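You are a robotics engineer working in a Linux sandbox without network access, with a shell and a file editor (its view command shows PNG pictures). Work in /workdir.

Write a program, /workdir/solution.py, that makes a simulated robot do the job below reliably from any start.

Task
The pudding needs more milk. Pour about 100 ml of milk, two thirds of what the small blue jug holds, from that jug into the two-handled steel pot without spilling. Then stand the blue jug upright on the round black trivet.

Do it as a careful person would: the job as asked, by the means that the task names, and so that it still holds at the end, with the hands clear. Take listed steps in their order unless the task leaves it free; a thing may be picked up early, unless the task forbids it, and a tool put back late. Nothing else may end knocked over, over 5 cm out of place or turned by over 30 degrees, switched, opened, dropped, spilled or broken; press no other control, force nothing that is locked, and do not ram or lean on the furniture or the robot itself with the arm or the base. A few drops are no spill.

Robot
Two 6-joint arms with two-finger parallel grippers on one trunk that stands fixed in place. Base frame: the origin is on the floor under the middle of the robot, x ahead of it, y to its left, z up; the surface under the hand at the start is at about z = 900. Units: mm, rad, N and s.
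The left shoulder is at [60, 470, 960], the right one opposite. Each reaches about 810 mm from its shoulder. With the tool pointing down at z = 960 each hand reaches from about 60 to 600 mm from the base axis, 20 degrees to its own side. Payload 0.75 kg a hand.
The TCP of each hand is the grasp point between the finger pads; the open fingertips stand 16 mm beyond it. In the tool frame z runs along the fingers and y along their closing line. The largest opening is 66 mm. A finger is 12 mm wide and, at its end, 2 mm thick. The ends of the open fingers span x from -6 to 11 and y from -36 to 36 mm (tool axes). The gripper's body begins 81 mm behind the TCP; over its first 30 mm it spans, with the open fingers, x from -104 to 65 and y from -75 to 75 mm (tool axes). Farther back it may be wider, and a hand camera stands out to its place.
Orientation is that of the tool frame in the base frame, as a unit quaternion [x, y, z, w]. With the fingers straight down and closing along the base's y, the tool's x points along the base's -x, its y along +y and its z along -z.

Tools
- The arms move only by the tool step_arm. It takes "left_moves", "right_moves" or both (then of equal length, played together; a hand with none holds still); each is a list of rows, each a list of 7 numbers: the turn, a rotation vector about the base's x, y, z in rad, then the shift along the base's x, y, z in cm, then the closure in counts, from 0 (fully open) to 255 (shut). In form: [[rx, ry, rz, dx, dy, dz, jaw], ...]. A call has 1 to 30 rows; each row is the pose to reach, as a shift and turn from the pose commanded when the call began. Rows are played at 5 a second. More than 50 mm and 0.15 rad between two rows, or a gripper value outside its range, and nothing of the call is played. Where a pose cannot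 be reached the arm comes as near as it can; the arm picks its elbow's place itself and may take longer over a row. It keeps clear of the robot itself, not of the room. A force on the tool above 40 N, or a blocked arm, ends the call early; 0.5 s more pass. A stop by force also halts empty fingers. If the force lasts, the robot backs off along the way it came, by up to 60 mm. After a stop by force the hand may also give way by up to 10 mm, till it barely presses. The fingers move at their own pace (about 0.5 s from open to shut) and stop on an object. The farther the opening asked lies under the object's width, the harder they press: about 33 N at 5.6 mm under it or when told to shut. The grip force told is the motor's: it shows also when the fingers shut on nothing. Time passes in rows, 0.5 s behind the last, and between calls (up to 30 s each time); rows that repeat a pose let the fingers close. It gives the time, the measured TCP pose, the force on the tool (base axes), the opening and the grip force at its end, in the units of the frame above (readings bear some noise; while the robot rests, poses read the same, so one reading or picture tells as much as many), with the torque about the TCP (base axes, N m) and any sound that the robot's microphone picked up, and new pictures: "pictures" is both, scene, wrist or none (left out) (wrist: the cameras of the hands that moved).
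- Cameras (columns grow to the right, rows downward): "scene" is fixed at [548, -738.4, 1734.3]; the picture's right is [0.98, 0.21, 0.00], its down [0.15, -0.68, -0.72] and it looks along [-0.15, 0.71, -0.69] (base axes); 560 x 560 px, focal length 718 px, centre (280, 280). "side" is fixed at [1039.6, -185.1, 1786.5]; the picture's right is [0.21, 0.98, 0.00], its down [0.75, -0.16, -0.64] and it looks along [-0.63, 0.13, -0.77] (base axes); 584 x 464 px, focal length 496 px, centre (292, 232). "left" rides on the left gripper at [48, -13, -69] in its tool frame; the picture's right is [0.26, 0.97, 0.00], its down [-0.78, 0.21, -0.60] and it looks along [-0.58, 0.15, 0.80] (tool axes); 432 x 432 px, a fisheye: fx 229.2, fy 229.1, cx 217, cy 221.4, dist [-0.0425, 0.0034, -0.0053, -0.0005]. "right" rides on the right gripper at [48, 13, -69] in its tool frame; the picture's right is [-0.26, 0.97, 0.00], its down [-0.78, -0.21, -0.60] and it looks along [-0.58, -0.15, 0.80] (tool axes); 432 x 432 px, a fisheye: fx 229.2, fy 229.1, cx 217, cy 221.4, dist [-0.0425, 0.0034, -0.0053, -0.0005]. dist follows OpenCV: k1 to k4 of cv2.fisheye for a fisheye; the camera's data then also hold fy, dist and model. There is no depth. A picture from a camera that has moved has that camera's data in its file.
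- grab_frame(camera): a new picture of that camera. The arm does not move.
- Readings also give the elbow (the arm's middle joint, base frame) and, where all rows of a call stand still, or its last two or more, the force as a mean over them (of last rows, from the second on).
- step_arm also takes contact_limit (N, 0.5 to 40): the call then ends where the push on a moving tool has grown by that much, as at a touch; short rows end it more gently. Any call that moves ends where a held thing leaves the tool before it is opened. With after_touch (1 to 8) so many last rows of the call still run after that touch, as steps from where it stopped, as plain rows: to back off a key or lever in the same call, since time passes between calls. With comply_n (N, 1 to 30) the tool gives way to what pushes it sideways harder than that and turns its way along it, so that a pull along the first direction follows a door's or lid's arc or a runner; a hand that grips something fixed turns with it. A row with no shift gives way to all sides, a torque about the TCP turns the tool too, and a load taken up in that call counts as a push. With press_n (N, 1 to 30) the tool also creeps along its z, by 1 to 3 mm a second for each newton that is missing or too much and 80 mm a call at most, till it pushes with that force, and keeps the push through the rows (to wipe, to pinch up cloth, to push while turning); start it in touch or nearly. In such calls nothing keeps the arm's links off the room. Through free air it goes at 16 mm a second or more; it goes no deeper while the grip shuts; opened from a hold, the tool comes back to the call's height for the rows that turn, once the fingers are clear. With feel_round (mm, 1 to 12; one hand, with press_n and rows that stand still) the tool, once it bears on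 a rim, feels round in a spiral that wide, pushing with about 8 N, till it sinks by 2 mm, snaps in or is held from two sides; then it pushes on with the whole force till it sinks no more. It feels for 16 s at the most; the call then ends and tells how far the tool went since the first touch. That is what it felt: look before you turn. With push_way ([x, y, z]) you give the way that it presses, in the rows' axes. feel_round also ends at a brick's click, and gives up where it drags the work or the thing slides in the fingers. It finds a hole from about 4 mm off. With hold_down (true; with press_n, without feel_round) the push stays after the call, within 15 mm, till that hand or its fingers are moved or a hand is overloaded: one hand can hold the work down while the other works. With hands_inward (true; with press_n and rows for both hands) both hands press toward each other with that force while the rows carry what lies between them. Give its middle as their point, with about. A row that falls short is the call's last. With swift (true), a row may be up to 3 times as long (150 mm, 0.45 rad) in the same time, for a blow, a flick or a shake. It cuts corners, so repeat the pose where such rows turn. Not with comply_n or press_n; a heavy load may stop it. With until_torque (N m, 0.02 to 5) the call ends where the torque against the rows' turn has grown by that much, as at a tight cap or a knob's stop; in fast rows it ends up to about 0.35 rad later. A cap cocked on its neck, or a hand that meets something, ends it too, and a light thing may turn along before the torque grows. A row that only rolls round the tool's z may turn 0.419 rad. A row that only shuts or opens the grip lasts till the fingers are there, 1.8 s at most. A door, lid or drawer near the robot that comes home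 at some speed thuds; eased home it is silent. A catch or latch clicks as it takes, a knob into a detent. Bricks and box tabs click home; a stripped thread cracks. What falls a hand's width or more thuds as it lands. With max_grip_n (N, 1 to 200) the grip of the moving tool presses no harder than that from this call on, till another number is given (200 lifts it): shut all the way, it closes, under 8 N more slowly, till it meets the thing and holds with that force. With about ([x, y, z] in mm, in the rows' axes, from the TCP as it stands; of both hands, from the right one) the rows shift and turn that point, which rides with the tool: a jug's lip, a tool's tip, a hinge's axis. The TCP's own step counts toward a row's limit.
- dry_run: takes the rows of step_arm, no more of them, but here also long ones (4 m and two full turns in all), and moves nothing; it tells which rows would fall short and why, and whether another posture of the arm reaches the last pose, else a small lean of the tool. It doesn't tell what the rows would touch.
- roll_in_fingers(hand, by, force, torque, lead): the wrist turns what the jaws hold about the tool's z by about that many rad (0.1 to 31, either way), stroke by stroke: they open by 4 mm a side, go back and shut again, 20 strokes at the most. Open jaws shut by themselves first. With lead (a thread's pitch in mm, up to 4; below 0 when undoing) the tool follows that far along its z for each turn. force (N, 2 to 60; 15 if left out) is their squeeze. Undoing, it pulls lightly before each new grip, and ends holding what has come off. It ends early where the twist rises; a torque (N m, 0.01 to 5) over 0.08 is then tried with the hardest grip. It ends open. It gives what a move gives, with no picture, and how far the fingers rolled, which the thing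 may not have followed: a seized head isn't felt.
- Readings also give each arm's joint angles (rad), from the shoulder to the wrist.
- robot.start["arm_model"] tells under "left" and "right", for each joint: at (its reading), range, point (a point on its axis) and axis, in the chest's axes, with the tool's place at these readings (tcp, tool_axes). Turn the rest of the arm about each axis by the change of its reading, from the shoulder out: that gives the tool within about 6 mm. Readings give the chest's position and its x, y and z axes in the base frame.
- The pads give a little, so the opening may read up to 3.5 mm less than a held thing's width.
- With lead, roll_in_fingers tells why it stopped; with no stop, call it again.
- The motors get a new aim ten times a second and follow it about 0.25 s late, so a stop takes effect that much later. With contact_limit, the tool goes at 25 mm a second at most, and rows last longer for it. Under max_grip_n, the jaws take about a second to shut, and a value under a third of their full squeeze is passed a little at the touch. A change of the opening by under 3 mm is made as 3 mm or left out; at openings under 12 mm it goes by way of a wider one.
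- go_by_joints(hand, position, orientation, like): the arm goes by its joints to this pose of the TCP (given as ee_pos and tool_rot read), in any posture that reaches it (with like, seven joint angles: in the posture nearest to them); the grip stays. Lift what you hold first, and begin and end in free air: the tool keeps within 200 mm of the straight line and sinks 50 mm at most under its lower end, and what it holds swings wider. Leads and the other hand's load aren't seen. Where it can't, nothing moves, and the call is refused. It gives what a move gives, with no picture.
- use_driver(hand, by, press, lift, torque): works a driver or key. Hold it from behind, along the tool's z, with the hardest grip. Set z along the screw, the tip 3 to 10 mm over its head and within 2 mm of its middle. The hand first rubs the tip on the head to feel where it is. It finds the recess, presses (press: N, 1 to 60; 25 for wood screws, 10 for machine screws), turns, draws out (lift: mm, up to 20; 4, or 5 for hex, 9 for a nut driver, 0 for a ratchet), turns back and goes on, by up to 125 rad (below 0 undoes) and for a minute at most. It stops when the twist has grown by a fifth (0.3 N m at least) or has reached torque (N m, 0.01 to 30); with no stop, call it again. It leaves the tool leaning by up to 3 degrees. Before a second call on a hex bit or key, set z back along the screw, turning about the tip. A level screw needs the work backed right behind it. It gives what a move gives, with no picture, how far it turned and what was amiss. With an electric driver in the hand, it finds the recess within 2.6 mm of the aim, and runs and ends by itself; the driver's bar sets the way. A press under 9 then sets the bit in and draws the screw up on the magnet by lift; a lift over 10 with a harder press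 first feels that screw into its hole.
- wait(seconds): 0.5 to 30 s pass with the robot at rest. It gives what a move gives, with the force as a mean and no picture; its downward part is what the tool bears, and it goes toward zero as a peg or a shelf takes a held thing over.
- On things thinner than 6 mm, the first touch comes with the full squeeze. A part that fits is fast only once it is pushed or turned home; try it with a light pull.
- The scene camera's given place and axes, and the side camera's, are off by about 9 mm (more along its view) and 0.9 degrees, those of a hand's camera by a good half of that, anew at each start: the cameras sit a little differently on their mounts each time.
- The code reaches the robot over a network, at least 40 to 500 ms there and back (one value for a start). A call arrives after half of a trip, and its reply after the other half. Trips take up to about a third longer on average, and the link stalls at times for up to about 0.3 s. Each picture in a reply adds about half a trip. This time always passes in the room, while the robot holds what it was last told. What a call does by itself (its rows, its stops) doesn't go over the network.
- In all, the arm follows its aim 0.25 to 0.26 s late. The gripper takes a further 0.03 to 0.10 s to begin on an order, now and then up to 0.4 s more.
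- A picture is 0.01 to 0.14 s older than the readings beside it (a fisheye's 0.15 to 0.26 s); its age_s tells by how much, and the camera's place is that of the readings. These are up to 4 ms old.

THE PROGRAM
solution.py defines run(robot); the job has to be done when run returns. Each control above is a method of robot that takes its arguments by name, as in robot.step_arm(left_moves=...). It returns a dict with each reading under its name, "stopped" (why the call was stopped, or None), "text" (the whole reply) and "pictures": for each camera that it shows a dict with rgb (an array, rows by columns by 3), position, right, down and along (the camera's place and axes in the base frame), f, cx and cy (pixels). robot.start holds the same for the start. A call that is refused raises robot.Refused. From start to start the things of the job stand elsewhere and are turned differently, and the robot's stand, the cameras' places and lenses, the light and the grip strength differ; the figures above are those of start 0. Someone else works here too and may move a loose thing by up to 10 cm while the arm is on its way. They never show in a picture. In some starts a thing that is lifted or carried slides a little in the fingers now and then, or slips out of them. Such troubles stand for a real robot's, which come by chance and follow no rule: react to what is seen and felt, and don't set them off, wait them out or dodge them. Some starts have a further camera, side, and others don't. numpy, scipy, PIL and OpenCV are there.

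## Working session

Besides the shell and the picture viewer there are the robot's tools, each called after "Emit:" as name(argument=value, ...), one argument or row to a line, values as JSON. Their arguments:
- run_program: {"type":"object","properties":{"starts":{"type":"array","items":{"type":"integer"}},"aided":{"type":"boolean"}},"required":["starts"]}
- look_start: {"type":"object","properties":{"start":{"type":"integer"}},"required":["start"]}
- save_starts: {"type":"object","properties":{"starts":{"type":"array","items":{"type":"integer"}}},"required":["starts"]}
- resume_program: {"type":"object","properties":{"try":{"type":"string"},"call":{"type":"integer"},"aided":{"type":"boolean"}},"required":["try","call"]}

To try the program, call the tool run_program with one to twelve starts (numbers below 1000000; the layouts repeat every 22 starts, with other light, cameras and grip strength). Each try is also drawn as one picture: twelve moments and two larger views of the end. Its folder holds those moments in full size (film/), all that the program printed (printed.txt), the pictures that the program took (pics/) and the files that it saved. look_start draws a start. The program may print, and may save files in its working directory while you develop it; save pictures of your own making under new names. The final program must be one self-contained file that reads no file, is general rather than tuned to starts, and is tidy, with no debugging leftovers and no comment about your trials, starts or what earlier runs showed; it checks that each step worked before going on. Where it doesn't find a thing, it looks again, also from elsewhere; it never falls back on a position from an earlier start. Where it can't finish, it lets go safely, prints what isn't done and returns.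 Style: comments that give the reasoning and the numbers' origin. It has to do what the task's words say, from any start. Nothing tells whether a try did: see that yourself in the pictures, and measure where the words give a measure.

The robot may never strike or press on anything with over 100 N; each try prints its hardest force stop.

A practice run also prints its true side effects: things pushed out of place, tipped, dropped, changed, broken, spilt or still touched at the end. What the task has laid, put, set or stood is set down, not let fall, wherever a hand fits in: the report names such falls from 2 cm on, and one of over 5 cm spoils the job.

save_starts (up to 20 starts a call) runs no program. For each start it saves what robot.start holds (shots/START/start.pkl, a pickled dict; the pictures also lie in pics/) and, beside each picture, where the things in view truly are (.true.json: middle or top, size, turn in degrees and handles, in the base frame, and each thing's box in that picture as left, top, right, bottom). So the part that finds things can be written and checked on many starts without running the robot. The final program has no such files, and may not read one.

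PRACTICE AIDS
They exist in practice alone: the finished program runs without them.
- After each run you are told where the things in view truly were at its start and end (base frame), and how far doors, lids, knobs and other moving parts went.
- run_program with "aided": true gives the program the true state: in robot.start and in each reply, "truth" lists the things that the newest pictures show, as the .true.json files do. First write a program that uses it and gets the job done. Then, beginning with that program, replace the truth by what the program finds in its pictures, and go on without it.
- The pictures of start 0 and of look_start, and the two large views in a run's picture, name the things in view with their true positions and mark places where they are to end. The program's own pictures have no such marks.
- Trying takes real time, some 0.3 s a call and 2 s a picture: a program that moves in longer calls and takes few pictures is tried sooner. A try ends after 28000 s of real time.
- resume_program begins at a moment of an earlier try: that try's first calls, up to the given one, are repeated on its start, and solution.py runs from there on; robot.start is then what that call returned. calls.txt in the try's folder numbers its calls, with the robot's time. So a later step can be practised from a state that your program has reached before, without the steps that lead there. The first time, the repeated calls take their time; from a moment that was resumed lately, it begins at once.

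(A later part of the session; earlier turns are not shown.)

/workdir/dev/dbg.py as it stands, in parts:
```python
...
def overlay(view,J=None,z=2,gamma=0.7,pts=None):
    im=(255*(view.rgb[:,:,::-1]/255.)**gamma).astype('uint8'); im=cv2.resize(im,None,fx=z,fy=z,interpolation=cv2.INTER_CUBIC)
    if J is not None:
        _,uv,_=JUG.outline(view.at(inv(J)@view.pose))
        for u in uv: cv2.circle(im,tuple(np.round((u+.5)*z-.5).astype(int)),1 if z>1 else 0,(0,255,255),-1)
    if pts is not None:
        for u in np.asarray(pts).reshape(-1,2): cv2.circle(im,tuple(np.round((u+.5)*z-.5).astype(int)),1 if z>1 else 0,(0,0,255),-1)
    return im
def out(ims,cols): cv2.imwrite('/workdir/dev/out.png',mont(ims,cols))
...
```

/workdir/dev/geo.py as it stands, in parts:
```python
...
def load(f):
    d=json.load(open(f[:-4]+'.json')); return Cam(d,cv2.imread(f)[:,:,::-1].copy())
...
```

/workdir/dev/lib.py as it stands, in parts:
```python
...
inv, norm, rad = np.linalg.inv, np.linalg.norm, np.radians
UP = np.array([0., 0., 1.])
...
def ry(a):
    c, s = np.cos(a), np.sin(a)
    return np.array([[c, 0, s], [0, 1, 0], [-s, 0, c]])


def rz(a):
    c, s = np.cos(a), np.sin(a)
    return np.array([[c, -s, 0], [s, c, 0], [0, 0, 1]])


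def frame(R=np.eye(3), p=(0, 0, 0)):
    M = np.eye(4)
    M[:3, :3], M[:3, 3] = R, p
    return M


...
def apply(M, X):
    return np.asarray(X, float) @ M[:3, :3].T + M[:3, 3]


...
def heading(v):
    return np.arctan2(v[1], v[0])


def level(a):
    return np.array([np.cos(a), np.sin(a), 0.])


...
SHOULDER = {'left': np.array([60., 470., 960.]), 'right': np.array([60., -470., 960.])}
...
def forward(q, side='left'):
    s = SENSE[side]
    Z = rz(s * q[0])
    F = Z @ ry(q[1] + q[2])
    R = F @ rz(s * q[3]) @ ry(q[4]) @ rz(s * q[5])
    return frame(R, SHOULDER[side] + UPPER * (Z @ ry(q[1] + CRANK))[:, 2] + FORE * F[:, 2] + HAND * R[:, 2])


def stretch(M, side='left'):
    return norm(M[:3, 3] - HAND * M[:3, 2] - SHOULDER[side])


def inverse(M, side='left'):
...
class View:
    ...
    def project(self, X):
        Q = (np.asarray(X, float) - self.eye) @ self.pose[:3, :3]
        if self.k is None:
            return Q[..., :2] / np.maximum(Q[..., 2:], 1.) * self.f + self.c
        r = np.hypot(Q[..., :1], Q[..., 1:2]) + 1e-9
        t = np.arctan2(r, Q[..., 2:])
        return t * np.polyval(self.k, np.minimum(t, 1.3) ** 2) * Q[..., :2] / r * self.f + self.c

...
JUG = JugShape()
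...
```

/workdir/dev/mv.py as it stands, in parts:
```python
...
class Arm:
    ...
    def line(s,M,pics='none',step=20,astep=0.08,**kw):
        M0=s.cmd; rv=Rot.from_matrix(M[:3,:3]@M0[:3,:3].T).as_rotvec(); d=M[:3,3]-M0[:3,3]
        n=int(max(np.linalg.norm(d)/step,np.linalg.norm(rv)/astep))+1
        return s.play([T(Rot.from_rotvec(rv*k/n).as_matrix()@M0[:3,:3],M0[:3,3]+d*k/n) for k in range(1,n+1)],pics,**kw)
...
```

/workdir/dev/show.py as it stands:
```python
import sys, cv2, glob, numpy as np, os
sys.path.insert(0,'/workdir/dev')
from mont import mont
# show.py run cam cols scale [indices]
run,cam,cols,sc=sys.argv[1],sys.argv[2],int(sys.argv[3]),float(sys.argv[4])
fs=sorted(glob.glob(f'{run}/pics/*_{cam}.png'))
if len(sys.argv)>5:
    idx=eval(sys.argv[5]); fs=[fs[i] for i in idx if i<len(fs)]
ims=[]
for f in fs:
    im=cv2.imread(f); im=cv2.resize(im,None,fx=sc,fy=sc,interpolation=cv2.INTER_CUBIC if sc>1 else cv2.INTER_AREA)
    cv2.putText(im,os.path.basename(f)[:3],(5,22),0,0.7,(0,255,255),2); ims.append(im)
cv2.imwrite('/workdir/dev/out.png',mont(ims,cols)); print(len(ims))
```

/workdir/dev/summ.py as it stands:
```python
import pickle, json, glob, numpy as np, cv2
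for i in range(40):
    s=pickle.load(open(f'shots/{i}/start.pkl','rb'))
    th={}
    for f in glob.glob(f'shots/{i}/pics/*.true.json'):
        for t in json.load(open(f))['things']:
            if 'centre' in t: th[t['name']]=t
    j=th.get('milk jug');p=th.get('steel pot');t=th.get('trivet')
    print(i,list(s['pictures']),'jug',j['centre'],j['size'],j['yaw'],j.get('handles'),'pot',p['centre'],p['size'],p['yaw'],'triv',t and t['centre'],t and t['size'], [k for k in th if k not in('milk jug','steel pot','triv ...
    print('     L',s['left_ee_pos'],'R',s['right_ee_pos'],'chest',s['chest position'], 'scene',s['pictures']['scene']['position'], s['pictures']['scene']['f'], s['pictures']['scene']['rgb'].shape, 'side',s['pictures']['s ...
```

```bash
cd /workdir; python dev/summ.py | head -46 | cut -c1-330; cat runs/011_start15/log.txt; cat dev/vol.py; cat dev/mont.py; cat shots/0/pics/*scene.true.json | head -c 2500
```

```text
0 ['scene', 'right', 'left', 'side'] jug [365.0, 111.0, 950.0] [115.0, 75.0, 100.0] 125.0 [[334.0, 155.0, 964.0]] pot [580.0, -70.0, 951.0] [313.0, 231.0, 101.0] -90.0 triv [584.0, 285.0, 909.0] [180.0, 180.0, 18.0] ['ramekin']
     L [281.6, 215.3, 1208.5] R [300.3, -470.1, 1158.3] chest [0.1, -0.1, 960.1] scene [ 548.  -738.4 1734.3] 717.6 (560, 560, 3) side [1039.6 -185.1 1786.5]
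1 ['scene', 'right', 'left', 'side'] jug [326.0, 171.0, 950.0] [115.0, 75.0, 100.0] 116.0 [[303.0, 219.0, 964.0]] pot [530.0, -70.0, 951.0] [313.0, 231.0, 101.0] -90.0 triv [582.0, 215.0, 909.0] [180.0, 180.0, 18.0] ['ramekin', 'wooden tray']
     L [305.1, 180.3, 1207.1] R [300.2, -470.1, 1158.9] chest [0.1, -0.1, 960.0] scene [ 855.7 -693.  1585.3] 549.8 (560, 560, 3) side [ 493.7  989.  1747. ]
2 ['scene', 'right', 'left', 'side'] jug [345.0, -11.0, 950.0] [115.0, 75.0, 100.0] 92.0 [[343.0, 42.0, 964.0]] pot [530.0, -120.0, 951.0] [313.0, 231.0, 101.0] -90.0 triv [561.0, 206.0, 909.0] [180.0, 180.0, 18.0] ['ramekin', 'front right knob', 'oven temperature dial', 'back right knob', 'back left knob']
     L [300.0, 469.9, 1158.1] R [300.6, -469.9, 1158.5] chest [0.0, -0.0, 960.0] scene [ 432.7  793.6 1591.6] 668.1 (560, 560, 3) side [ 992.5 -315.4 1727.8]
3 ['scene', 'right', 'left', 'side'] jug [287.0, 252.0, 950.0] [115.0, 75.0, 100.0] 76.0 [[301.0, 303.0, 964.0]] pot [524.0, -60.0, 951.0] [313.0, 231.0, 101.0] 94.0 triv [550.0, 282.0, 909.0] [180.0, 180.0, 18.0] ['ramekin', 'wooden tray']
     L [300.3, 292.4, 1208.4] R [300.7, -469.9, 1158.5] chest [0.1, -0.2, 960.0] scene [ 919.6  -77.7 1859.4] 487.9 (560, 560, 3) side [-591.5  384.3 1871.8]
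4 ['scene', 'right', 'left', 'side'] jug [322.0, 145.0, 950.0] [115.0, 75.0, 100.0] -103.0 [[310.0, 93.0, 964.0]] pot [530.0, -70.0, 951.0] [313.0, 231.0, 101.0] -90.0 triv [560.0, 246.0, 909.0] [180.0, 180.0, 18.0] ['ramekin', 'wooden tray']
     L [300.2, 188.1, 1208.3] R [300.6, -470.4, 1158.8] chest [-0.0, -0.0, 960.0] scene [1007.2 -964.5 1737.7] 769.3 (560, 560, 3) side [-311.7  345.3 1569.8]
5 ['scene', 'right', 'left', 'side'] jug [436.0, 242.0, 950.0] [115.0, 75.0, 100.0] -88.0 [[438.0, 189.0, 964.0]] pot [517.0, -31.0, 951.0] [313.0, 231.0, 101.0] -81.0 triv [594.0, 324.0, 909.0] [180.0, 180.0, 18.0] ['ramekin', 'wooden tray']
     L [296.1, 296.7, 1208.8] R [300.3, -469.8, 1158.8] chest [-0.1, 0.0, 960.1] scene [ 380.4 1082.1 1754.1] 769.3 (560, 560, 3) side [ 767.1 -750.3 1630.3]
6 ['scene', 'right', 'left', 'side'] jug [294.0, 162.0, 950.0] [115.0, 75.0, 100.0] -118.0 [[269.0, 115.0, 964.0]] pot [530.0, -70.0, 951.0] [313.0, 231.0, 101.0] -90.0 triv [619.0, 235.0, 909.0] [180.0, 180.0, 18.0] ['ramekin', 'wooden tray']
     L [282.6, 214.5, 1208.1] R [300.4, -469.7, 1157.9] chest [-0.0, 0.0, 959.8] scene [ 745.2 -885.3 2034.5] 769.3 (560, 560, 3) side [ 976.7 -302.  1784.9]
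7 ['scene', 'right', 'left', 'side'] jug [445.0, 123.0, 950.0] [115.0, 75.0, 100.0] -103.0 [[433.0, 71.0, 964.0]] pot [580.0, -120.0, 951.0] [313.0, 231.0, 101.0] -90.0 triv None None ['ramekin']
     L [299.8, 469.9, 1157.6] R [300.7, -470.4, 1157.9] chest [0.2, 0.0, 960.0] scene [ 855.8 -410.2 1877.9] 592.4 (560, 560, 3) side [ 764.1  679.8 1704.2]
8 ['scene', 'right', 'left', 'side'] jug [295.0, -27.0, 950.0] [115.0, 75.0, 100.0] 177.0 [[242.0, -24.0, 964.0]] pot [530.0, -120.0, 951.0] [313.0, 231.0, 101.0] -90.0 triv [550.0, 195.0, 909.0] [180.0, 180.0, 18.0] ['ramekin', 'front right knob', 'oven temperature dial', 'back right knob', 'back left knob', 'wooden tray']
     L [300.3, 470.5, 1157.9] R [300.3, -469.8, 1158.5] chest [-0.1, 0.1, 960.1] scene [ 839.1  591.6 1626.1] 485.8 (560, 560, 3) side [-324.2 -820.9 1815.8]
9 ['scene', 'right', 'left', 'side'] jug [415.0, 203.0, 950.0] [115.0, 75.0, 100.0] -129.0 [[382.0, 162.0, 964.0]] pot [528.0, -51.0, 951.0] [313.0, 231.0, 101.0] -90.0 triv None None ['ramekin', 'wooden tray']
     L [273.4, 225.9, 1208.7] R [300.0, -470.2, 1158.5] chest [-0.1, -0.1, 960.0] scene [ 297.4 -798.8 1656.5] 769.3 (560, 560, 3) side [1017.2 -918.1 1856.6]
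10 ['scene', 'right', 'left', 'side'] jug [340.0, 128.0, 950.0] [115.0, 75.0, 100.0] -122.0 [[312.0, 82.0, 964.0]] pot [530.0, -20.0, 951.0] [313.0, 231.0, 101.0] -90.0 triv [578.0, 297.0, 909.0] [180.0, 180.0, 18.0] ['ramekin', 'wooden tray']
     L [289.8, 203.9, 1207.9] R [300.3, -470.0, 1158.5] chest [-0.0, 0.0, 960.0] scene [ 871.  -263.6 1893.2] 465.6 (560, 560, 3) side [ 165.5 -530.  1894.4]
11 ['scene', 'right', 'left', 'side'] jug [299.0, 29.0, 950.0] [115.0, 75.0, 100.0] -82.0 [[306.0, -24.0, 964.0]] pot [528.0, -118.0, 951.0] [313.0, 231.0, 101.0] 95.0 triv [544.0, 201.0, 909.0] [180.0, 180.0, 18.0] ['ramekin', 'oven temperature dial', 'front right knob', 'wooden tray', 'back right knob']
     L [300.5, 469.8, 1158.0] R [300.9, -470.1, 1158.4] chest [-0.0, 0.0, 960.1] scene [ 944.1 -242.6 1767.4] 452.5 (560, 560, 3) side [ 108.  -598.6 1776.9]
12 ['scene', 'right', 'left', 'side'] jug [377.0, 150.0, 950.0] [115.0, 75.0, 100.0] -86.0 [[381.0, 97.0, 964.0]] pot [532.0, -85.0, 951.0] [313.0, 231.0, 101.0] 89.0 triv [605.0, 209.0, 909.0] [180.0, 180.0, 18.0] ['ramekin', 'wooden tray']
     L [277.3, 221.0, 1208.1] R [300.7, -469.9, 1158.4] chest [0.1, 0.0, 960.0] scene [ 969.  -313.6 1785.4] 488.5 (560, 560, 3) side [ 100.4 -889.3 2041.7]
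13 ['scene', 'right', 'left', 'side'] jug [404.0, 173.0, 950.0] [115.0, 75.0, 100.0] -144.0 [[361.0, 142.0, 964.0]] pot [580.0, -70.0, 951.0] [313.0, 231.0, 101.0] -90.0 triv None None ['ramekin']
     L [274.9, 223.5, 1208.8] R [300.9, -470.3, 1158.4] chest [0.2, -0.1, 960.0] scene [ 976.6 -620.2 2116.2] 769.3 (560, 560, 3) side [ 423.4  666.  1571.3]
14 ['scene', 'right', 'left', 'side'] jug [345.0, 129.0, 950.0] [115.0, 75.0, 100.0] -84.0 [[350.0, 76.0, 964.0]] pot [530.0, -120.0, 951.0] [313.0, 231.0, 101.0] -90.0 triv [556.0, 227.0, 909.0] [180.0, 180.0, 18.0] ['ramekin', 'front right knob', 'oven temperature dial', 'back right knob', 'back left knob', 'wooden tray']
     L [300.3, 470.7, 1158.3] R [300.3, -469.9, 1158.4] chest [-0.0, -0.0, 960.0] scene [ 792.2 -681.8 1576.4] 545.9 (560, 560, 3) side [ 241.3 -556.9 1848.5]
15 ['scene', 'right', 'left', 'side'] jug [370.0, 233.0, 950.0] [115.0, 75.0, 100.0] -103.0 [[358.0, 181.0, 964.0]] pot [530.0, -20.0, 951.0] [313.0, 231.0, 101.0] -90.0 triv [598.0, 275.0, 909.0] [180.0, 180.0, 18.0] ['ramekin', 'wooden tray']
     L [272.4, 227.5, 1208.3] R [300.7, -469.9, 1158.1] chest [0.1, 0.0, 959.8] scene [ 412.3 -725.3 1765.8] 769.3 (560, 560, 3) side [1018.3 -306.  1764.9]
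16 ['scene', 'right', 'left', 'side'] jug [306.0, 164.0, 950.0] [115.0, 75.0, 100.0] -72.0 [[322.0, 113.0, 964.0]] pot [522.0, -106.0, 951.0] [313.0, 231.0, 101.0] -89.0 triv [512.0, 241.0, 909.0] [180.0, 180.0, 18.0] ['ramekin', 'wooden tray']
     L [280.8, 216.5, 1208.1] R [300.3, -470.2, 1158.8] chest [-0.0, -0.0, 960.1] scene [   3.5 -645.2 1730.6] 605.6 (560, 560, 3) side [ 838.  -374.4 1820. ]
17 ['scene', 'right', 'left', 'side'] jug [353.0, 198.0, 950.0] [115.0, 75.0, 100.0] 34.0 [[397.0, 228.0, 964.0]] pot [530.0, -70.0, 951.0] [313.0, 231.0, 101.0] -90.0 triv [591.0, 221.0, 909.0] [180.0, 180.0, 18.0] ['ramekin', 'wooden tray']
     L [285.2, 210.3, 1208.5] R [300.6, -470.3, 1158.1] chest [0.0, -0.0, 960.1] scene [ 811.1 -687.3 1643.5] 561.5 (560, 560, 3) side [ 987.6   51.4 1787.3]
18 ['scene', 'right', 'left', 'side'] jug [370.0, 75.0, 950.0] [115.0, 75.0, 100.0] -128.0 [[337.0, 33.0, 964.0]] pot [580.0, -20.0, 951.0] [313.0, 231.0, 101.0] -90.0 triv None None ['ramekin']
     L [270.6, 228.9, 1208.6] R [300.4, -469.8, 1158.4] chest [-0.0, -0.1, 960.2] scene [ 515.2 -765.1 1729.3] 714.5 (560, 560, 3) side [ 323.3  851.  2026.7]
19 ['scene', 'right', 'left', 'side'] jug [289.0, 269.0, 950.0] [115.0, 75.0, 100.0] 85.0 [[294.0, 322.0, 964.0]] pot [530.0, -70.0, 951.0] [313.0, 231.0, 101.0] -90.0 triv [537.0, 268.0, 909.0] [180.0, 180.0, 18.0] ['ramekin', 'wooden tray']
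     L [262.8, 238.0, 1208.8] R [300.4, -470.4, 1158.9] chest [-0.0, 0.1, 960.0] scene [-269.4  369.4 1644.2] 561.6 (560, 560, 3) side [ 489.2  567.3 1775.9]
20 ['scene', 'right', 'left', 'side'] jug [366.0, 143.0, 950.0] [115.0, 75.0, 100.0] 130.0 [[332.0, 184.0, 964.0]] pot [530.0, -120.0, 951.0] [313.0, 231.0, 101.0] -90.0 triv None None ['ramekin', 'front right knob', 'oven temperature dial', 'back right knob', 'back left knob', 'wooden tray']
     L [300.5, 470.0, 1158.2] R [300.5, -469.8, 1158.3] chest [0.1, 0.0, 960.1] scene [ 820.1 -478.2 1798.6] 614.9 (560, 560, 3) side [ 443.7  633.6 1798.9]
21 ['scene', 'right', 'left', 'side'] jug [342.0, 76.0, 950.0] [115.0, 75.0, 100.0] -74.0 [[356.0, 24.0, 964.0]] pot [530.0, -70.0, 951.0] [313.0, 231.0, 101.0] -90.0 triv None None ['ramekin', 'wooden tray']
     L [251.5, 144.8, 1207.9] R [300.6, -469.9, 1158.2] chest [0.1, -0.1, 959.9] scene [1000.5 -930.4 1814.3] 769.3 (560, 560, 3) side [ 200.4  691.1 1592.5]
22 ['scene', 'right', 'left', 'side'] jug [365.0, 111.0, 950.0] [115.0, 75.0, 100.0] 125.0 [[334.0, 155.0, 964.0]] pot [580.0, -70.0, 951.0] [313.0, 231.0, 101.0] -90.0 triv [584.0, 285.0, 909.0] [180.0, 180.0, 18.0] ['ramekin']
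     L [286.4, 209.1, 1208.3] R [300.3, -470.2, 1158.5] chest [-0.0, -0.0, 960.1] scene [ 923.3 -853.  1977.2] 769.3 (560, 560, 3) side [1042.7 -197.2 1781. ]
10 mount [ 5.54 -2.68 -7.74] 0.9024390243902439
10 jug [372.94 247.15 900.58] [-0.8   0.3  74.98] 0.9508196721311475
15 in [ 18.02  30.03 135.41] [ 0.63 -0.64  0.19] 0.89 [0.4, -0.3, -8.9]
20 in [  6.84  27.36 111.5 ] [-0.08  0.27  0.18] 0.91 [-6.1, 3.7, -2.3]
25 in [ 0.44 27.48 85.81] [-0.13 -0.23 -0.38] 0.96 [-9.1, 4.6, -1.5]
27 shut [ 1.12 27.01 85.33] [ 4.7   0.51 -2.75] 0.91 5.3 33.0
29 lift hand in jug [ 1.15 27.1  85.47] [ 4.65  0.56 -2.54] 0.95 5.3 read jug [377.83 249.7  928.33] 3.8 [([371.0, 234.0, 977.0], 4)] 37.7
31 high hand in jug [ 0.92 26.99 85.22] [ 4.72  0.36 -2.4 ] 0.96 5.3 read jug [ 379.16  247.63 1029.76] 4.0 [([372.0, 234.0, 1078.0], 4)] 41.3
34 turned hand in jug [ 0.55 26.98 85.49] [ 4.74  0.67 -1.67] 0.99 5.3 read jug [ 470.63   35.7  1040.23] 15.5 [([472.0, 33.0, 1094.0], 16)] 50.2
39 over hand in jug [ 1.12 27.14 85.15] [ 4.45  0.51 -2.72] 0.95 5.3 read jug [ 581.91  -74.22 1037.45] 37.7 [([567.0, -64.0, 1089.0], 38)] 58.5
42 t45 hand in jug [ 1.04 27.11 85.35] [ 4.62  0.58 -2.31] 0.98 5.3 read jug [ 586.97  -83.55 1023.06] 44.2 [([568.0, -70.0, 1073.0], 45)] 61.6
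45 t49 hand in jug [ 1.06 27.09 85.31] [ 4.61  0.5  -2.43] 0.9 5.3 read jug [ 588.05  -82.3  1032.76] 49.2 [([566.0, -67.0, 1081.0], 50)] 64.5
48 t53 hand in jug [ 0.92 26.83 85.26] [ 5.04  0.13 -2.23] 0.7 5.3 read jug [ 587.92  -85.3  1034.5 ] 53.1 [([564.0, -67.0, 1081.0], 54)] 67.2
51 t57 hand in jug [ 0.31 26.38 84.76] [ 5.63 -0.35 -1.54] 0.74 5.3 read jug [ 590.93  -84.39 1032.31] 56.6 [([565.0, -65.0, 1077.0], 57)] 69.8
54 t61 hand in jug [ 0.15 26.05 84.46] [ 5.91 -0.81 -1.5 ] 0.65 5.3 read jug [ 591.77  -83.36 1033.1 ] 60.2 [([563.0, -63.0, 1073.0], 61)] 72.8
57 t65 hand in jug [ 0.01 25.91 84.26] [ 6.   -0.74 -1.45] 0.61 5.3 read jug [ 595.74  -83.2  1049.1 ] 65.1 [([564.0, -61.0, 1085.0], 65)] 75.8
60 t69 hand in jug [-0.46 25.66 84.65] [ 6.58 -0.58 -0.35] 0.59 5.3 read jug [ 594.09  -84.35 1060.12] 69.4 [([559.0, -62.0, 1093.0], 70)] 78.6
65 back hand in jug [ 0.14 26.09 83.79] [ 5.77 -1.05 -1.75] 0.79 5.3 read jug [ 589.83  -84.72 1042.46] 58.9 [([562.0, -65.0, 1085.0], 59)] 85.9
import numpy as np
from scipy.interpolate import CubicSpline
ZK=np.array([1,6,14,22,30,38,48,58,68,78,86,93,98.5])
RK=np.array([27.62,29.31,31.96,34.44,36.56,37.12,35.67,33.46,31.19,29.39,29.42,30.39,31.07])+0.2
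f=CubicSpline(ZK,RK,bc_type='natural')
def vol(theta,wall=3,floor=5,lip=36.5,head=0):
    z=np.linspace(floor,100,400); r=f(z)-wall; t=np.radians(theta)
    x0=lip+((z-100)*np.cos(t)-head)/np.sin(t)
    u=np.clip(x0/r,-1,1); A=r*r*(np.arccos(u)-u*np.sqrt(1-u*u))
    return np.trapezoid(A,z)/1000
def level(h,wall=3,floor=5):
    z=np.linspace(floor,h,400); return np.trapezoid(np.pi*(f(z)-wall)**2,z)/1000
if __name__=='__main__':
    for h in range(20,101,5): print(h,round(level(h),1))
    for t in range(30,100,5): print(t,[round(vol(t,lip=l),1) for l in (36.5,32,28)])
import sys, cv2, numpy as np, pickle
def mont(ims, cols, size=None):
    if size: ims=[cv2.resize(i,size,interpolation=cv2.INTER_AREA) for i in ims]
    h=max(i.shape[0] for i in ims); w=max(i.shape[1] for i in ims)
    rows=(len(ims)+cols-1)//cols
    out=np.zeros((rows*h,cols*w,3),np.uint8)
    for k,i in enumerate(ims):
        out[(k//cols)*h:(k//cols)*h+i.shape[0],(k%cols)*w:(k%cols)*w+i.shape[1]]=i
    return out
if __name__=='__main__':
    for a in (0,12):
        ims=[]
        for i in range(a,a+12):
            s=pickle.load(open(f'shots/{i}/start.pkl','rb'))
            im=s['pictures']['scene']['rgb'][:,:,::-1].copy()
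            cv2.putText(im,str(i),(10,30),0,1,(0,255,255),2)
            ims.append(im)
        cv2.imwrite(f'dev/m_scene{a}.png',mont(ims,4,(440,440)))
{"time_s": 0.0, "things": [{"name": "milk jug", "centre": [365.0, 111.0, 950.0], "size": [115.0, 75.0, 100.0], "yaw": 125.0, "tilt": 0, "foot_top_z": [900.0, 1000.0], "handles": [[334.0, 155.0, 964.0]], "box": [252, 220, 298, 295]}, {"name": "steel pot", "centre": [580.0, -70.0, 951.0], "size": [313.0, 231.0, 101.0], "yaw": -90.0, "tilt": 0, "foot_top_z": [900.0, 1001.0], "box": [312, 269, 483, 443]}, {"name": "trivet", "top": [584.0, 285.0, 918.0], "size": [122.0, 122.0], "yaw": 0.0}, {"name": "ramekin", "centre": [647.0, -525.0, 932.0], "size": [90.0, 88.0, 46.0], "yaw": -53.0, "tilt": 0, "foot_top_z": [909.0, 955.0]}, {"name": "ramekin", "centre": [647.0, -395.0, 932.0], "size": [90.0, 88.0, 46.0], "yaw": -90.0, "tilt": 0, "foot_top_z": [909.0, 955.0]}, {"name": "trivet", "centre": [584.0, 285.0, 909.0], "size": [180.0, 180.0, 18.0], "yaw": 0.0, "tilt": 0, "foot_top_z": [900.0, 918.0], "box": [361, 192, 463, 262]}]}
```

View /workdir/start0/pics/000_scene.png

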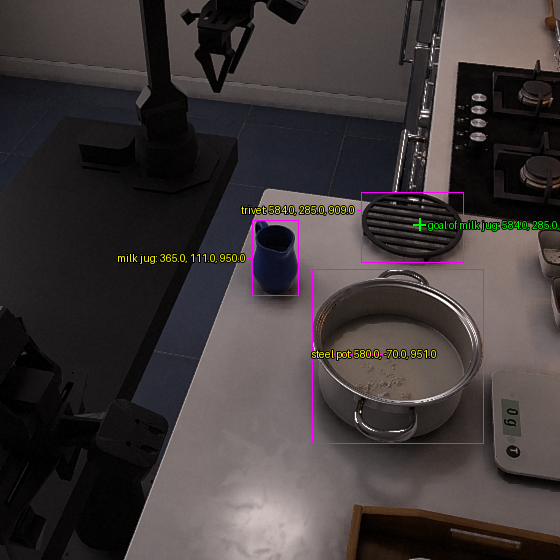

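```bash
cd /workdir; ls runs/011_start15 runs/011_start15/pics | head -60 | tr '\n' ' '; python dev/show.py runs/011_start15 right 3 1.2 "[1,4,7]"; cp dev/out.png /tmp/a.png; python - <<'E'
import cv2,numpy as np
a=cv2.imread('/tmp/a.png'); a=(255*(a/255.)**0.6).astype('uint8'); cv2.imwrite('/workdir/dev/out.png',a)
E
```

```text
runs/011_start15: calls.txt film film.png log.pkl log.txt pics printed.txt solution.py  runs/011_start15/pics: 000_left.json 000_left.png 000_right.json 000_right.png 000_scene.json 000_scene.png 000_side.json 000_side.png 006_left.json 006_left.png 012_left.json 012_left.png 018_left.json 018_left.png 024_left.json 024_left.png 030_left.json 030_left.png 033_left.json 033_left.png 035_left.json 035_left.png 038_left.json 038_left.png 042_left.json 042_left.png 048_left.json 048_left.png 051_right.json 051_right.png 052_left.json 052_left.png 054_right.json 054_right.png 055_left.json 055_left.png 058_right.json 058_right.png 059_left.json 059_left.png 061_right.json 061_right.png 062_left.json 062_left.png 065_right.json 065_right.png 066_left.json 066_left.png 068_right.json 3
```

View /workdir/dev/out.png

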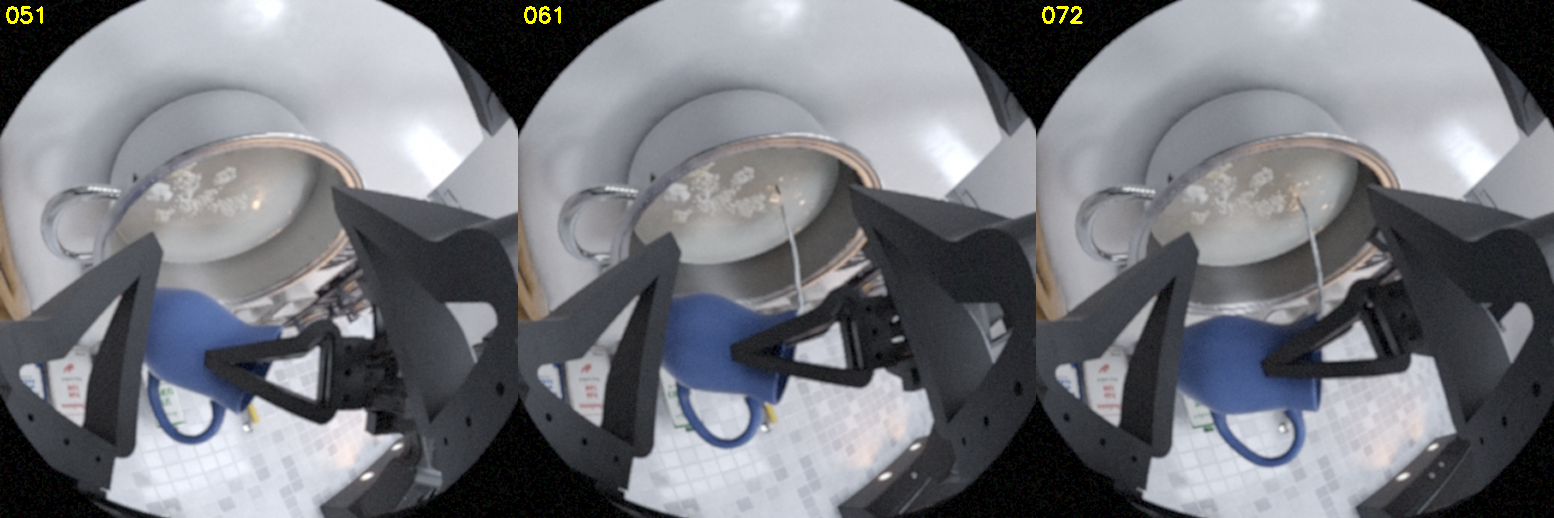

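```bash
cd /workdir; ls runs/011_start15/film; python - <<'E'
import cv2,numpy as np,glob,pickle,sys
sys.path.insert(0,'dev')
from dbg import *
ims=[]
for i,cam in ((15,'side'),(15,'scene'),(0,'side'),(4,'side'),(16,'scene'),(5,'scene')):
    s=pickle.load(open(f'shots/{i}/start.pkl','rb')); v=View(s['pictures'][cam])
    M=forward(np.delete(s['left_joint angles'],2))
    c=v.project(apply(M,[0,0,-80])).astype(int)
    im=overlay(v,None,4,0.45)
    box=np.array([[x,y,z] for x in(-104,65) for y in (-75,75) for z in (-81,-111)],float)
    uv=((v.project(apply(M,box))+.5)*4).astype(int)
    for a in range(8):
        for b in range(a):
            if (box[a]!=box[b]).sum()==1: cv2.line(im,tuple(uv[a]),tuple(uv[b]),(0,255,255) if box[a,0]<0 and box[b,0]<0 else (0,160,0),1)
    im=cv2.copyMakeBorder(im,500,500,500,500,0); x,y=c*4+500
    ims.append(im[max(y-330,0):y+330,max(x-330,0):x+330])
out(ims,3)
E
```

```text
00_0s.png
01_6s.png
02_17s.png
03_23s.png
04_29s.png
05_41s.png
06_50s.png
07_62s.png
08_67s.png
09_73s.png
10_84s.png
11_87s.png
```

View /workdir/dev/out.png

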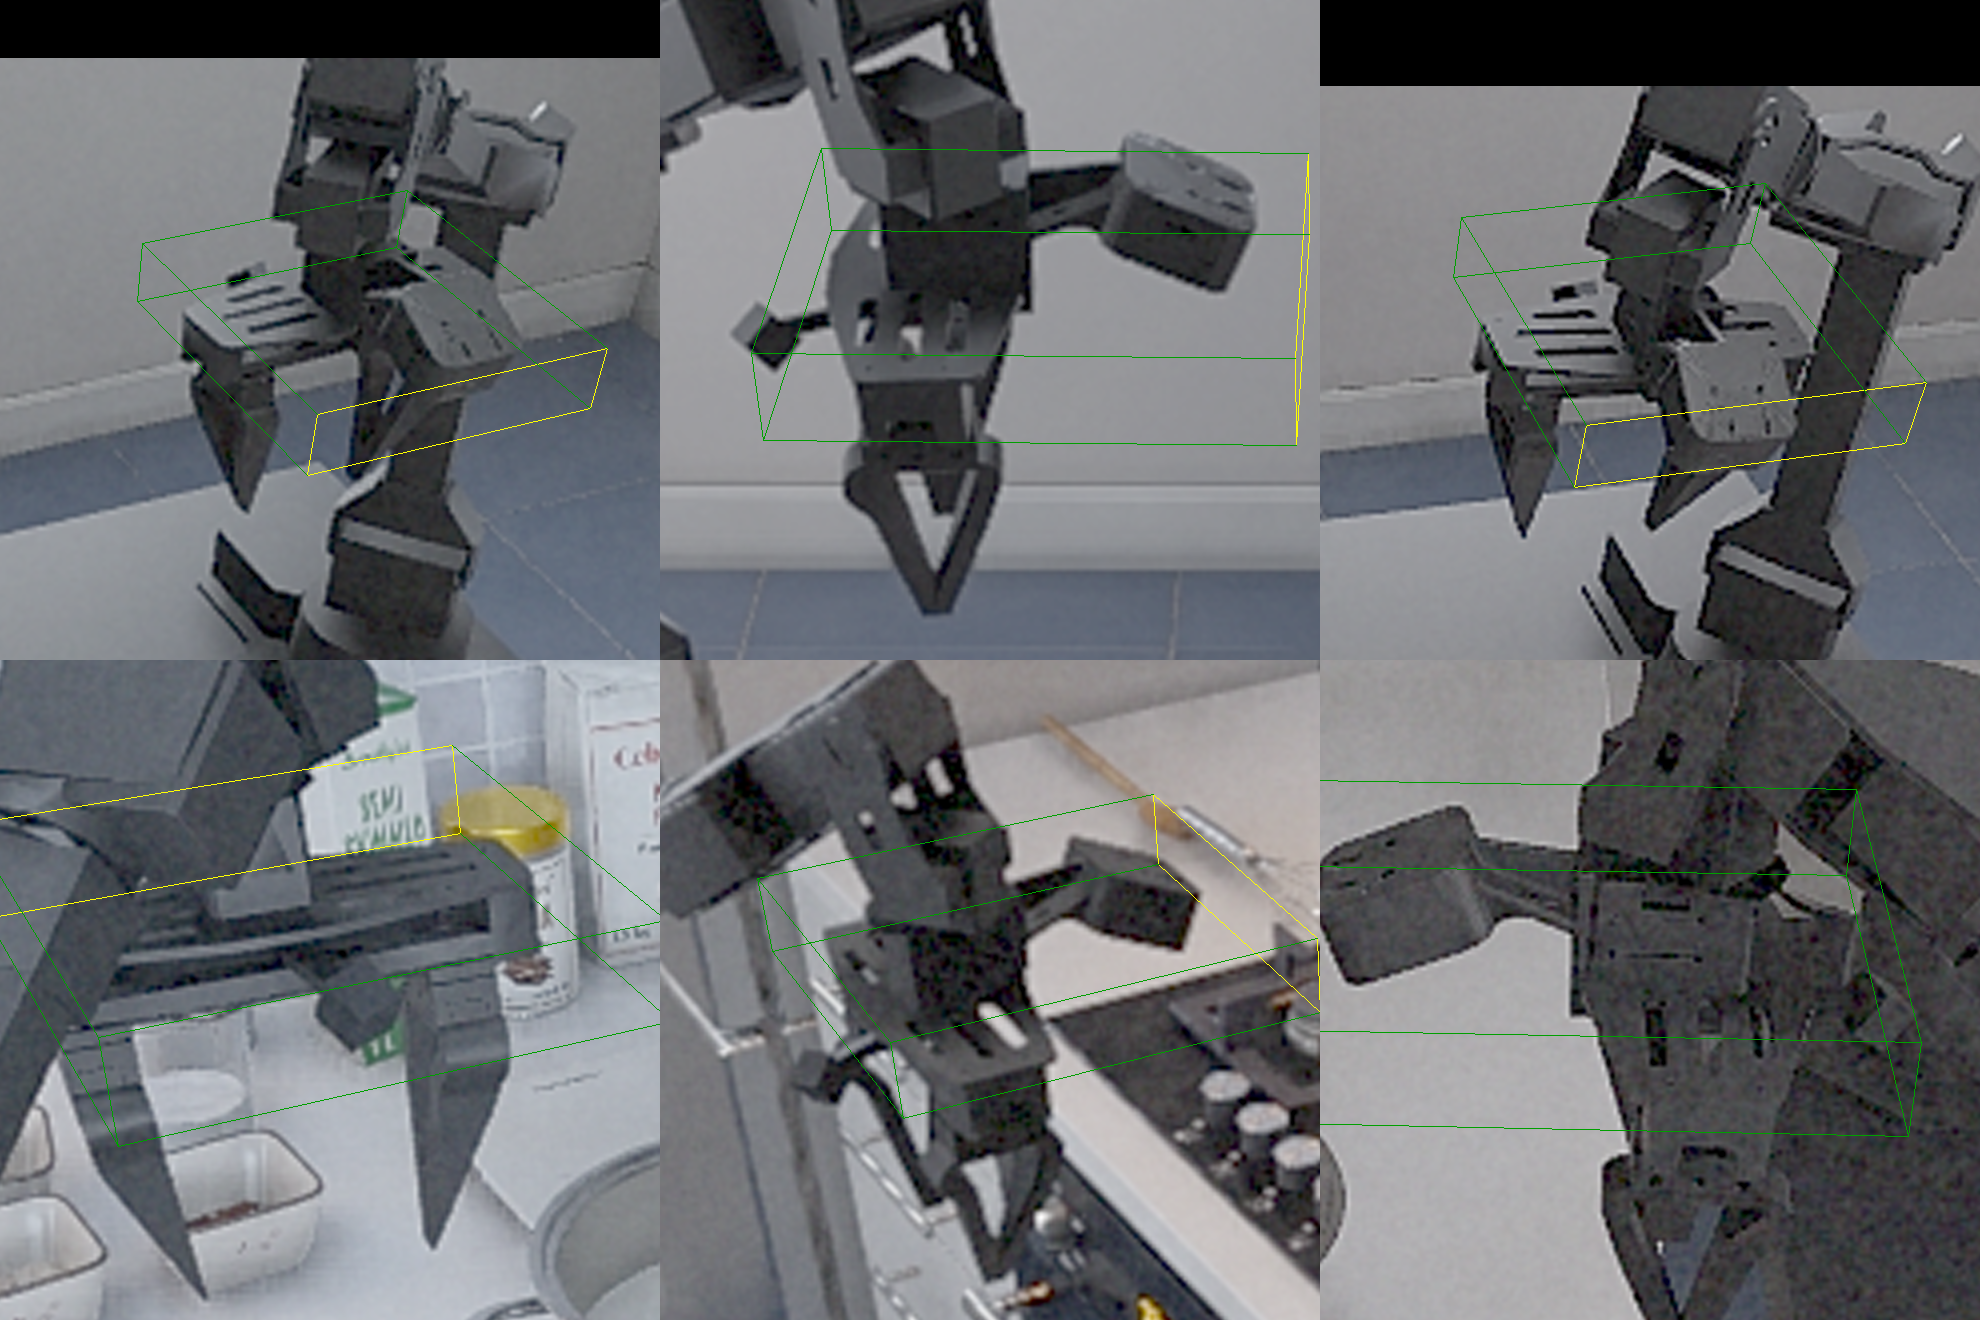

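```bash
mkdir -p /workdir/dev && cd /workdir/dev && cat > reach.py <<'E'
from dbg import *
import json, itertools
def layouts():
    L=[]
    for i in range(22):
        th={}
        for k in (i,i+22):
            for f in glob.glob(f'/workdir/shots/{k}/pics/*.true.json'):
                for t in json.load(open(f))['things']:
                    if 'centre' in t: th[t['name']]=t
        L.append(th)
    return L
def box(x,y,z,n=(3,5,3)): return np.array(list(itertools.product(*[np.linspace(*r,k) for r,k in zip((x,y,z),n)])))
def handpts(side):
    s=1 if side=='right' else -1
    return np.concatenate([box((-30,35),(-75,75),(-100,-70),(2,7,2)),box((-26,24),(-38,38),(-70,-40),(2,3,2)),box((40,65),(s*13-10,s*13+10),(-88,-62),(2,2,2)),box((-104,-40),(-25,25),(-140,-95),(4,3,3)),box((-35,35),(-35,35),(-230,-130),(2,2,4))])
JP=np.concatenate([JUG.body[::4,::6].reshape(-1,3)])
def pinch(phi,beta,cam):
    W=frame(rz(phi-np.pi/2)); return W@frame(ry(beta)@np.diag([cam,-cam,-1.]),[0,27.5,88])
def lowest(P,pot,m=18):
    r=np.hypot(P[:,0]-pot[0],P[:,1]-pot[1]); d=np.maximum(abs(r-110)-5,0)
    floor=np.where(d<m,1001+m,np.where(r<110,960+m,900+m))
    hd=(abs(P[:,0]-pot[0])<45+m)&(r>110)&(abs(P[:,1]-pot[1])<157+m); floor=np.where(hd,1001+m,floor)
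    return (floor-P[:,2]).max()
def best(side,pot,flip,beta,rmax):
    res=[]; HP=handpts(side)
    for sg in (1,-1):
        G=pinch(sg*np.pi/2,sg*beta,sg*(-1 if flip else 1)); P0=np.concatenate([apply(G,HP),JP])-[37,0,100]
        a0=heading(SHOULDER[side]-[*pot,0])
        for da in rad(np.arange(-50,51,5)):
          for dl in (0,0.5,1):
            lip=np.array([*pot,0])+level(a0+dl*da)*rmax; worst=0; q5=9; zs=[]
            for t in rad([48,56,64,72,78]):
                Q=rz(a0+da)@ry(t); z=max(1040,lowest(P0@Q.T+lip,pot)); M=frame(Q,lip+z*UP-Q@[37,0,100])@G
                worst=max(worst,stretch(M,side)); q5=min(q5,inverse(M,side)[4]); zs.append(round(z))
            if q5>0.38: res.append((round(worst),sg,round(np.degrees(da)),dl,zs))
    return min(res) if res else None
if __name__=='__main__':
    for pot in ((530,-20),(530,-70),(580,-20),(530,-120),(580,-70),(580,-120)):
        print(pot)
        for side in ('left','right'):
            for flip in (0,1):
                for rmax in (30,60):
                    print('  ',side,flip,rmax,[best(side,pot,flip,rad(b),rmax) for b in (20,30)])
E
python reach.py
```

```text
(530, -20)
   left 0 30 [(528, -1, 20, 0, [1043, 1040, 1046, 1056, 1062]), (510, -1, 20, 0, [1045, 1054, 1062, 1049, 1059])]
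   left 0 60 [(499, -1, 20, 0, [1040, 1043, 1049, 1056, 1062]), (483, -1, 20, 0, [1050, 1056, 1062, 1069, 1074])]
   left 1 30 [(534, -1, 20, 0, [1060, 1073, 1085, 1096, 1105]), (521, -1, 20, 0, [1082, 1092, 1103, 1118, 1127])]
   left 1 60 [(499, -1, 20, 0, [1040, 1040, 1042, 1095, 1102]), (483, -1, 20, 0, [1040, 1092, 1101, 1114, 1121])]
   right 0 30 [(501, -1, 20, 0.5, [1040, 1043, 1049, 1056, 1062]), (483, 1, -20, 0, [1045, 1054, 1062, 1049, 1059])]
   right 0 60 [(473, -1, 20, 0, [1040, 1043, 1049, 1056, 1062]), (456, -1, 20, 0, [1050, 1056, 1062, 1069, 1074])]
   right 1 30 [(508, -1, 20, 0, [1060, 1073, 1085, 1096, 1105]), (495, -1, 20, 0, [1082, 1092, 1103, 1118, 1127])]
   right 1 60 [(473, -1, 20, 0, [1040, 1040, 1042, 1095, 1102]), (457, -1, 20, 0, [1040, 1092, 1101, 1114, 1121])]
(530, -70)
   left 0 30 [(563, -1, 20, 0, [1043, 1040, 1046, 1056, 1062]), (545, -1, 20, 0, [1045, 1054, 1062, 1049, 1059])]
   left 0 60 [(534, -1, 20, 0, [1040, 1043, 1049, 1056, 1062]), (518, -1, 20, 0, [1050, 1056, 1062, 1069, 1074])]
   left 1 30 [(569, -1, 20, 0, [1060, 1073, 1085, 1096, 1105]), (556, -1, 20, 0, [1082, 1092, 1103, 1118, 1127])]
   left 1 60 [(534, -1, 20, 0, [1040, 1040, 1042, 1095, 1102]), (518, -1, 20, 0, [1040, 1092, 1101, 1114, 1121])]
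   right 0 30 [(470, -1, 20, 0.5, [1040, 1043, 1049, 1056, 1062]), (451, 1, -20, 0, [1045, 1054, 1062, 1049, 1059])]
   right 0 60 [(442, -1, 20, 0, [1040, 1043, 1049, 1056, 1062]), (423, -1, 15, 0.5, [1050, 1056, 1062, 1069, 1074])]
   right 1 30 [(477, -1, 20, 0, [1060, 1073, 1085, 1096, 1105]), (464, -1, 20, 0, [1082, 1092, 1103, 1118, 1127])]
   right 1 60 [(442, -1, 20, 0, [1040, 1040, 1042, 1095, 1102]), (423, -1, 15, 0, [1040, 1092, 1101, 1114, 1121])]
(580, -20)
   left 0 30 [(562, -1, 20, 0, [1043, 1040, 1046, 1056, 1062]), (544, -1, 20, 0, [1045, 1054, 1062, 1049, 1059])]
   left 0 60 [(533, -1, 20, 0, [1040, 1043, 1049, 1056, 1062]), (516, -1, 20, 0, [1050, 1056, 1062, 1069, 1074])]
   left 1 30 [(568, -1, 20, 0, [1060, 1073, 1085, 1096, 1105]), (555, -1, 20, 0, [1082, 1092, 1103, 1118, 1127])]
   left 1 60 [(533, -1, 20, 0, [1040, 1040, 1042, 1095, 1102]), (516, -1, 20, 0, [1040, 1092, 1101, 1114, 1121])]
   right 0 30 [(536, -1, 20, 0.5, [1040, 1043, 1049, 1056, 1062]), (518, 1, -20, 0, [1045, 1054, 1062, 1049, 1059])]
   right 0 60 [(507, -1, 20, 0, [1040, 1043, 1049, 1056, 1062]), (491, -1, 20, 0, [1050, 1056, 1062, 1069, 1074])]
   right 1 30 [(542, -1, 20, 0, [1060, 1073, 1085, 1096, 1105]), (529, -1, 20, 0, [1082, 1092, 1103, 1118, 1127])]
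   right 1 60 [(507, -1, 20, 0, [1040, 1040, 1042, 1095, 1102]), (491, -1, 20, 0, [1040, 1092, 1101, 1114, 1121])]
(530, -120)
   left 0 30 [(600, -1, 20, 0, [1043, 1040, 1046, 1056, 1062]), (582, -1, 20, 0, [1045, 1054, 1062, 1049, 1059])]
   left 0 60 [(570, -1, 20, 0, [1040, 1043, 1049, 1056, 1062]), (555, -1, 20, 0, [1050, 1056, 1062, 1069, 1074])]
   left 1 30 [(605, -1, 20, 0, [1060, 1073, 1085, 1096, 1105]), (592, -1, 20, 0, [1082, 1092, 1103, 1118, 1127])]
   left 1 60 [(570, -1, 20, 0, [1040, 1040, 1042, 1095, 1102]), (554, -1, 20, 0, [1040, 1092, 1101, 1114, 1121])]
   right 0 30 [(442, -1, 20, 0, [1043, 1043, 1049, 1056, 1062]), (419, 1, -15, 0.5, [1045, 1054, 1062, 1049, 1059])]
   right 0 60 [(413, -1, 20, 0, [1040, 1043, 1049, 1056, 1062]), (393, -1, 15, 0, [1050, 1056, 1062, 1069, 1074])]
   right 1 30 [(449, -1, 20, 0, [1060, 1073, 1085, 1096, 1105]), (436, -1, 20, 0, [1082, 1092, 1103, 1118, 1127])]
   right 1 60 [(413, -1, 20, 0, [1040, 1040, 1042, 1095, 1102]), (395, -1, 15, 0, [1040, 1092, 1101, 1114, 1121])]
(580, -70)
   left 0 30 [(595, -1, 20, 0, [1043, 1040, 1046, 1056, 1062]), (578, -1, 20, 0, [1045, 1054, 1062, 1049, 1059])]
   left 0 60 [(566, -1, 20, 0, [1040, 1043, 1049, 1056, 1062]), (550, -1, 20, 0, [1050, 1056, 1062, 1069, 1074])]
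   left 1 30 [(601, -1, 20, 0, [1060, 1073, 1085, 1096, 1105]), (588, -1, 20, 0, [1082, 1092, 1103, 1118, 1127])]
   left 1 60 [(566, -1, 20, 0, [1040, 1040, 1042, 1095, 1102]), (550, -1, 20, 0, [1040, 1092, 1101, 1114, 1121])]
   right 0 30 [(506, -1, 20, 0.5, [1040, 1043, 1049, 1056, 1062]), (488, 1, -20, 0, [1045, 1054, 1062, 1049, 1059])]
   right 0 60 [(478, -1, 20, 0, [1040, 1043, 1049, 1056, 1062]), (461, -1, 20, 0, [1050, 1056, 1062, 1069, 1074])]
   right 1 30 [(513, -1, 20, 0, [1060, 1073, 1085, 1096, 1105]), (500, -1, 20, 0, [1082, 1092, 1103, 1118, 1127])]
   right 1 60 [(478, -1, 20, 0, [1040, 1040, 1042, 1095, 1102]), (462, -1, 20, 0, [1040, 1092, 1101, 1114, 1121])]
(580, -120)
   left 0 30 [(630, -1, 20, 0.5, [1040, 1040, 1046, 1056, 1062]), (613, -1, 20, 0, [1045, 1054, 1062, 1049, 1059])]
   left 0 60 [(601, -1, 20, 0, [1040, 1043, 1049, 1056, 1062]), (586, -1, 20, 0, [1050, 1056, 1062, 1069, 1074])]
   left 1 30 [(636, -1, 20, 0, [1060, 1073, 1085, 1096, 1105]), (623, -1, 20, 0, [1082, 1092, 1103, 1118, 1127])]
   left 1 60 [(601, -1, 20, 0, [1040, 1040, 1042, 1095, 1102]), (585, -1, 20, 0, [1040, 1092, 1101, 1114, 1121])]
   right 0 30 [(479, -1, 20, 0.5, [1040, 1043, 1049, 1056, 1062]), (460, 1, -20, 0, [1045, 1054, 1062, 1049, 1059])]
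   right 0 60 [(451, -1, 20, 0, [1040, 1043, 1049, 1056, 1062]), (434, -1, 15, 1, [1050, 1056, 1062, 1069, 1074])]
   right 1 30 [(486, -1, 20, 0, [1060, 1073, 1085, 1096, 1105]), (473, -1, 20, 0, [1082, 1092, 1103, 1118, 1127])]
   right 1 60 [(451, -1, 20, 0, [1040, 1040, 1042, 1095, 1102]), (433, -1, 15, 0.5, [1040, 1092, 1101, 1114, 1121])]
```

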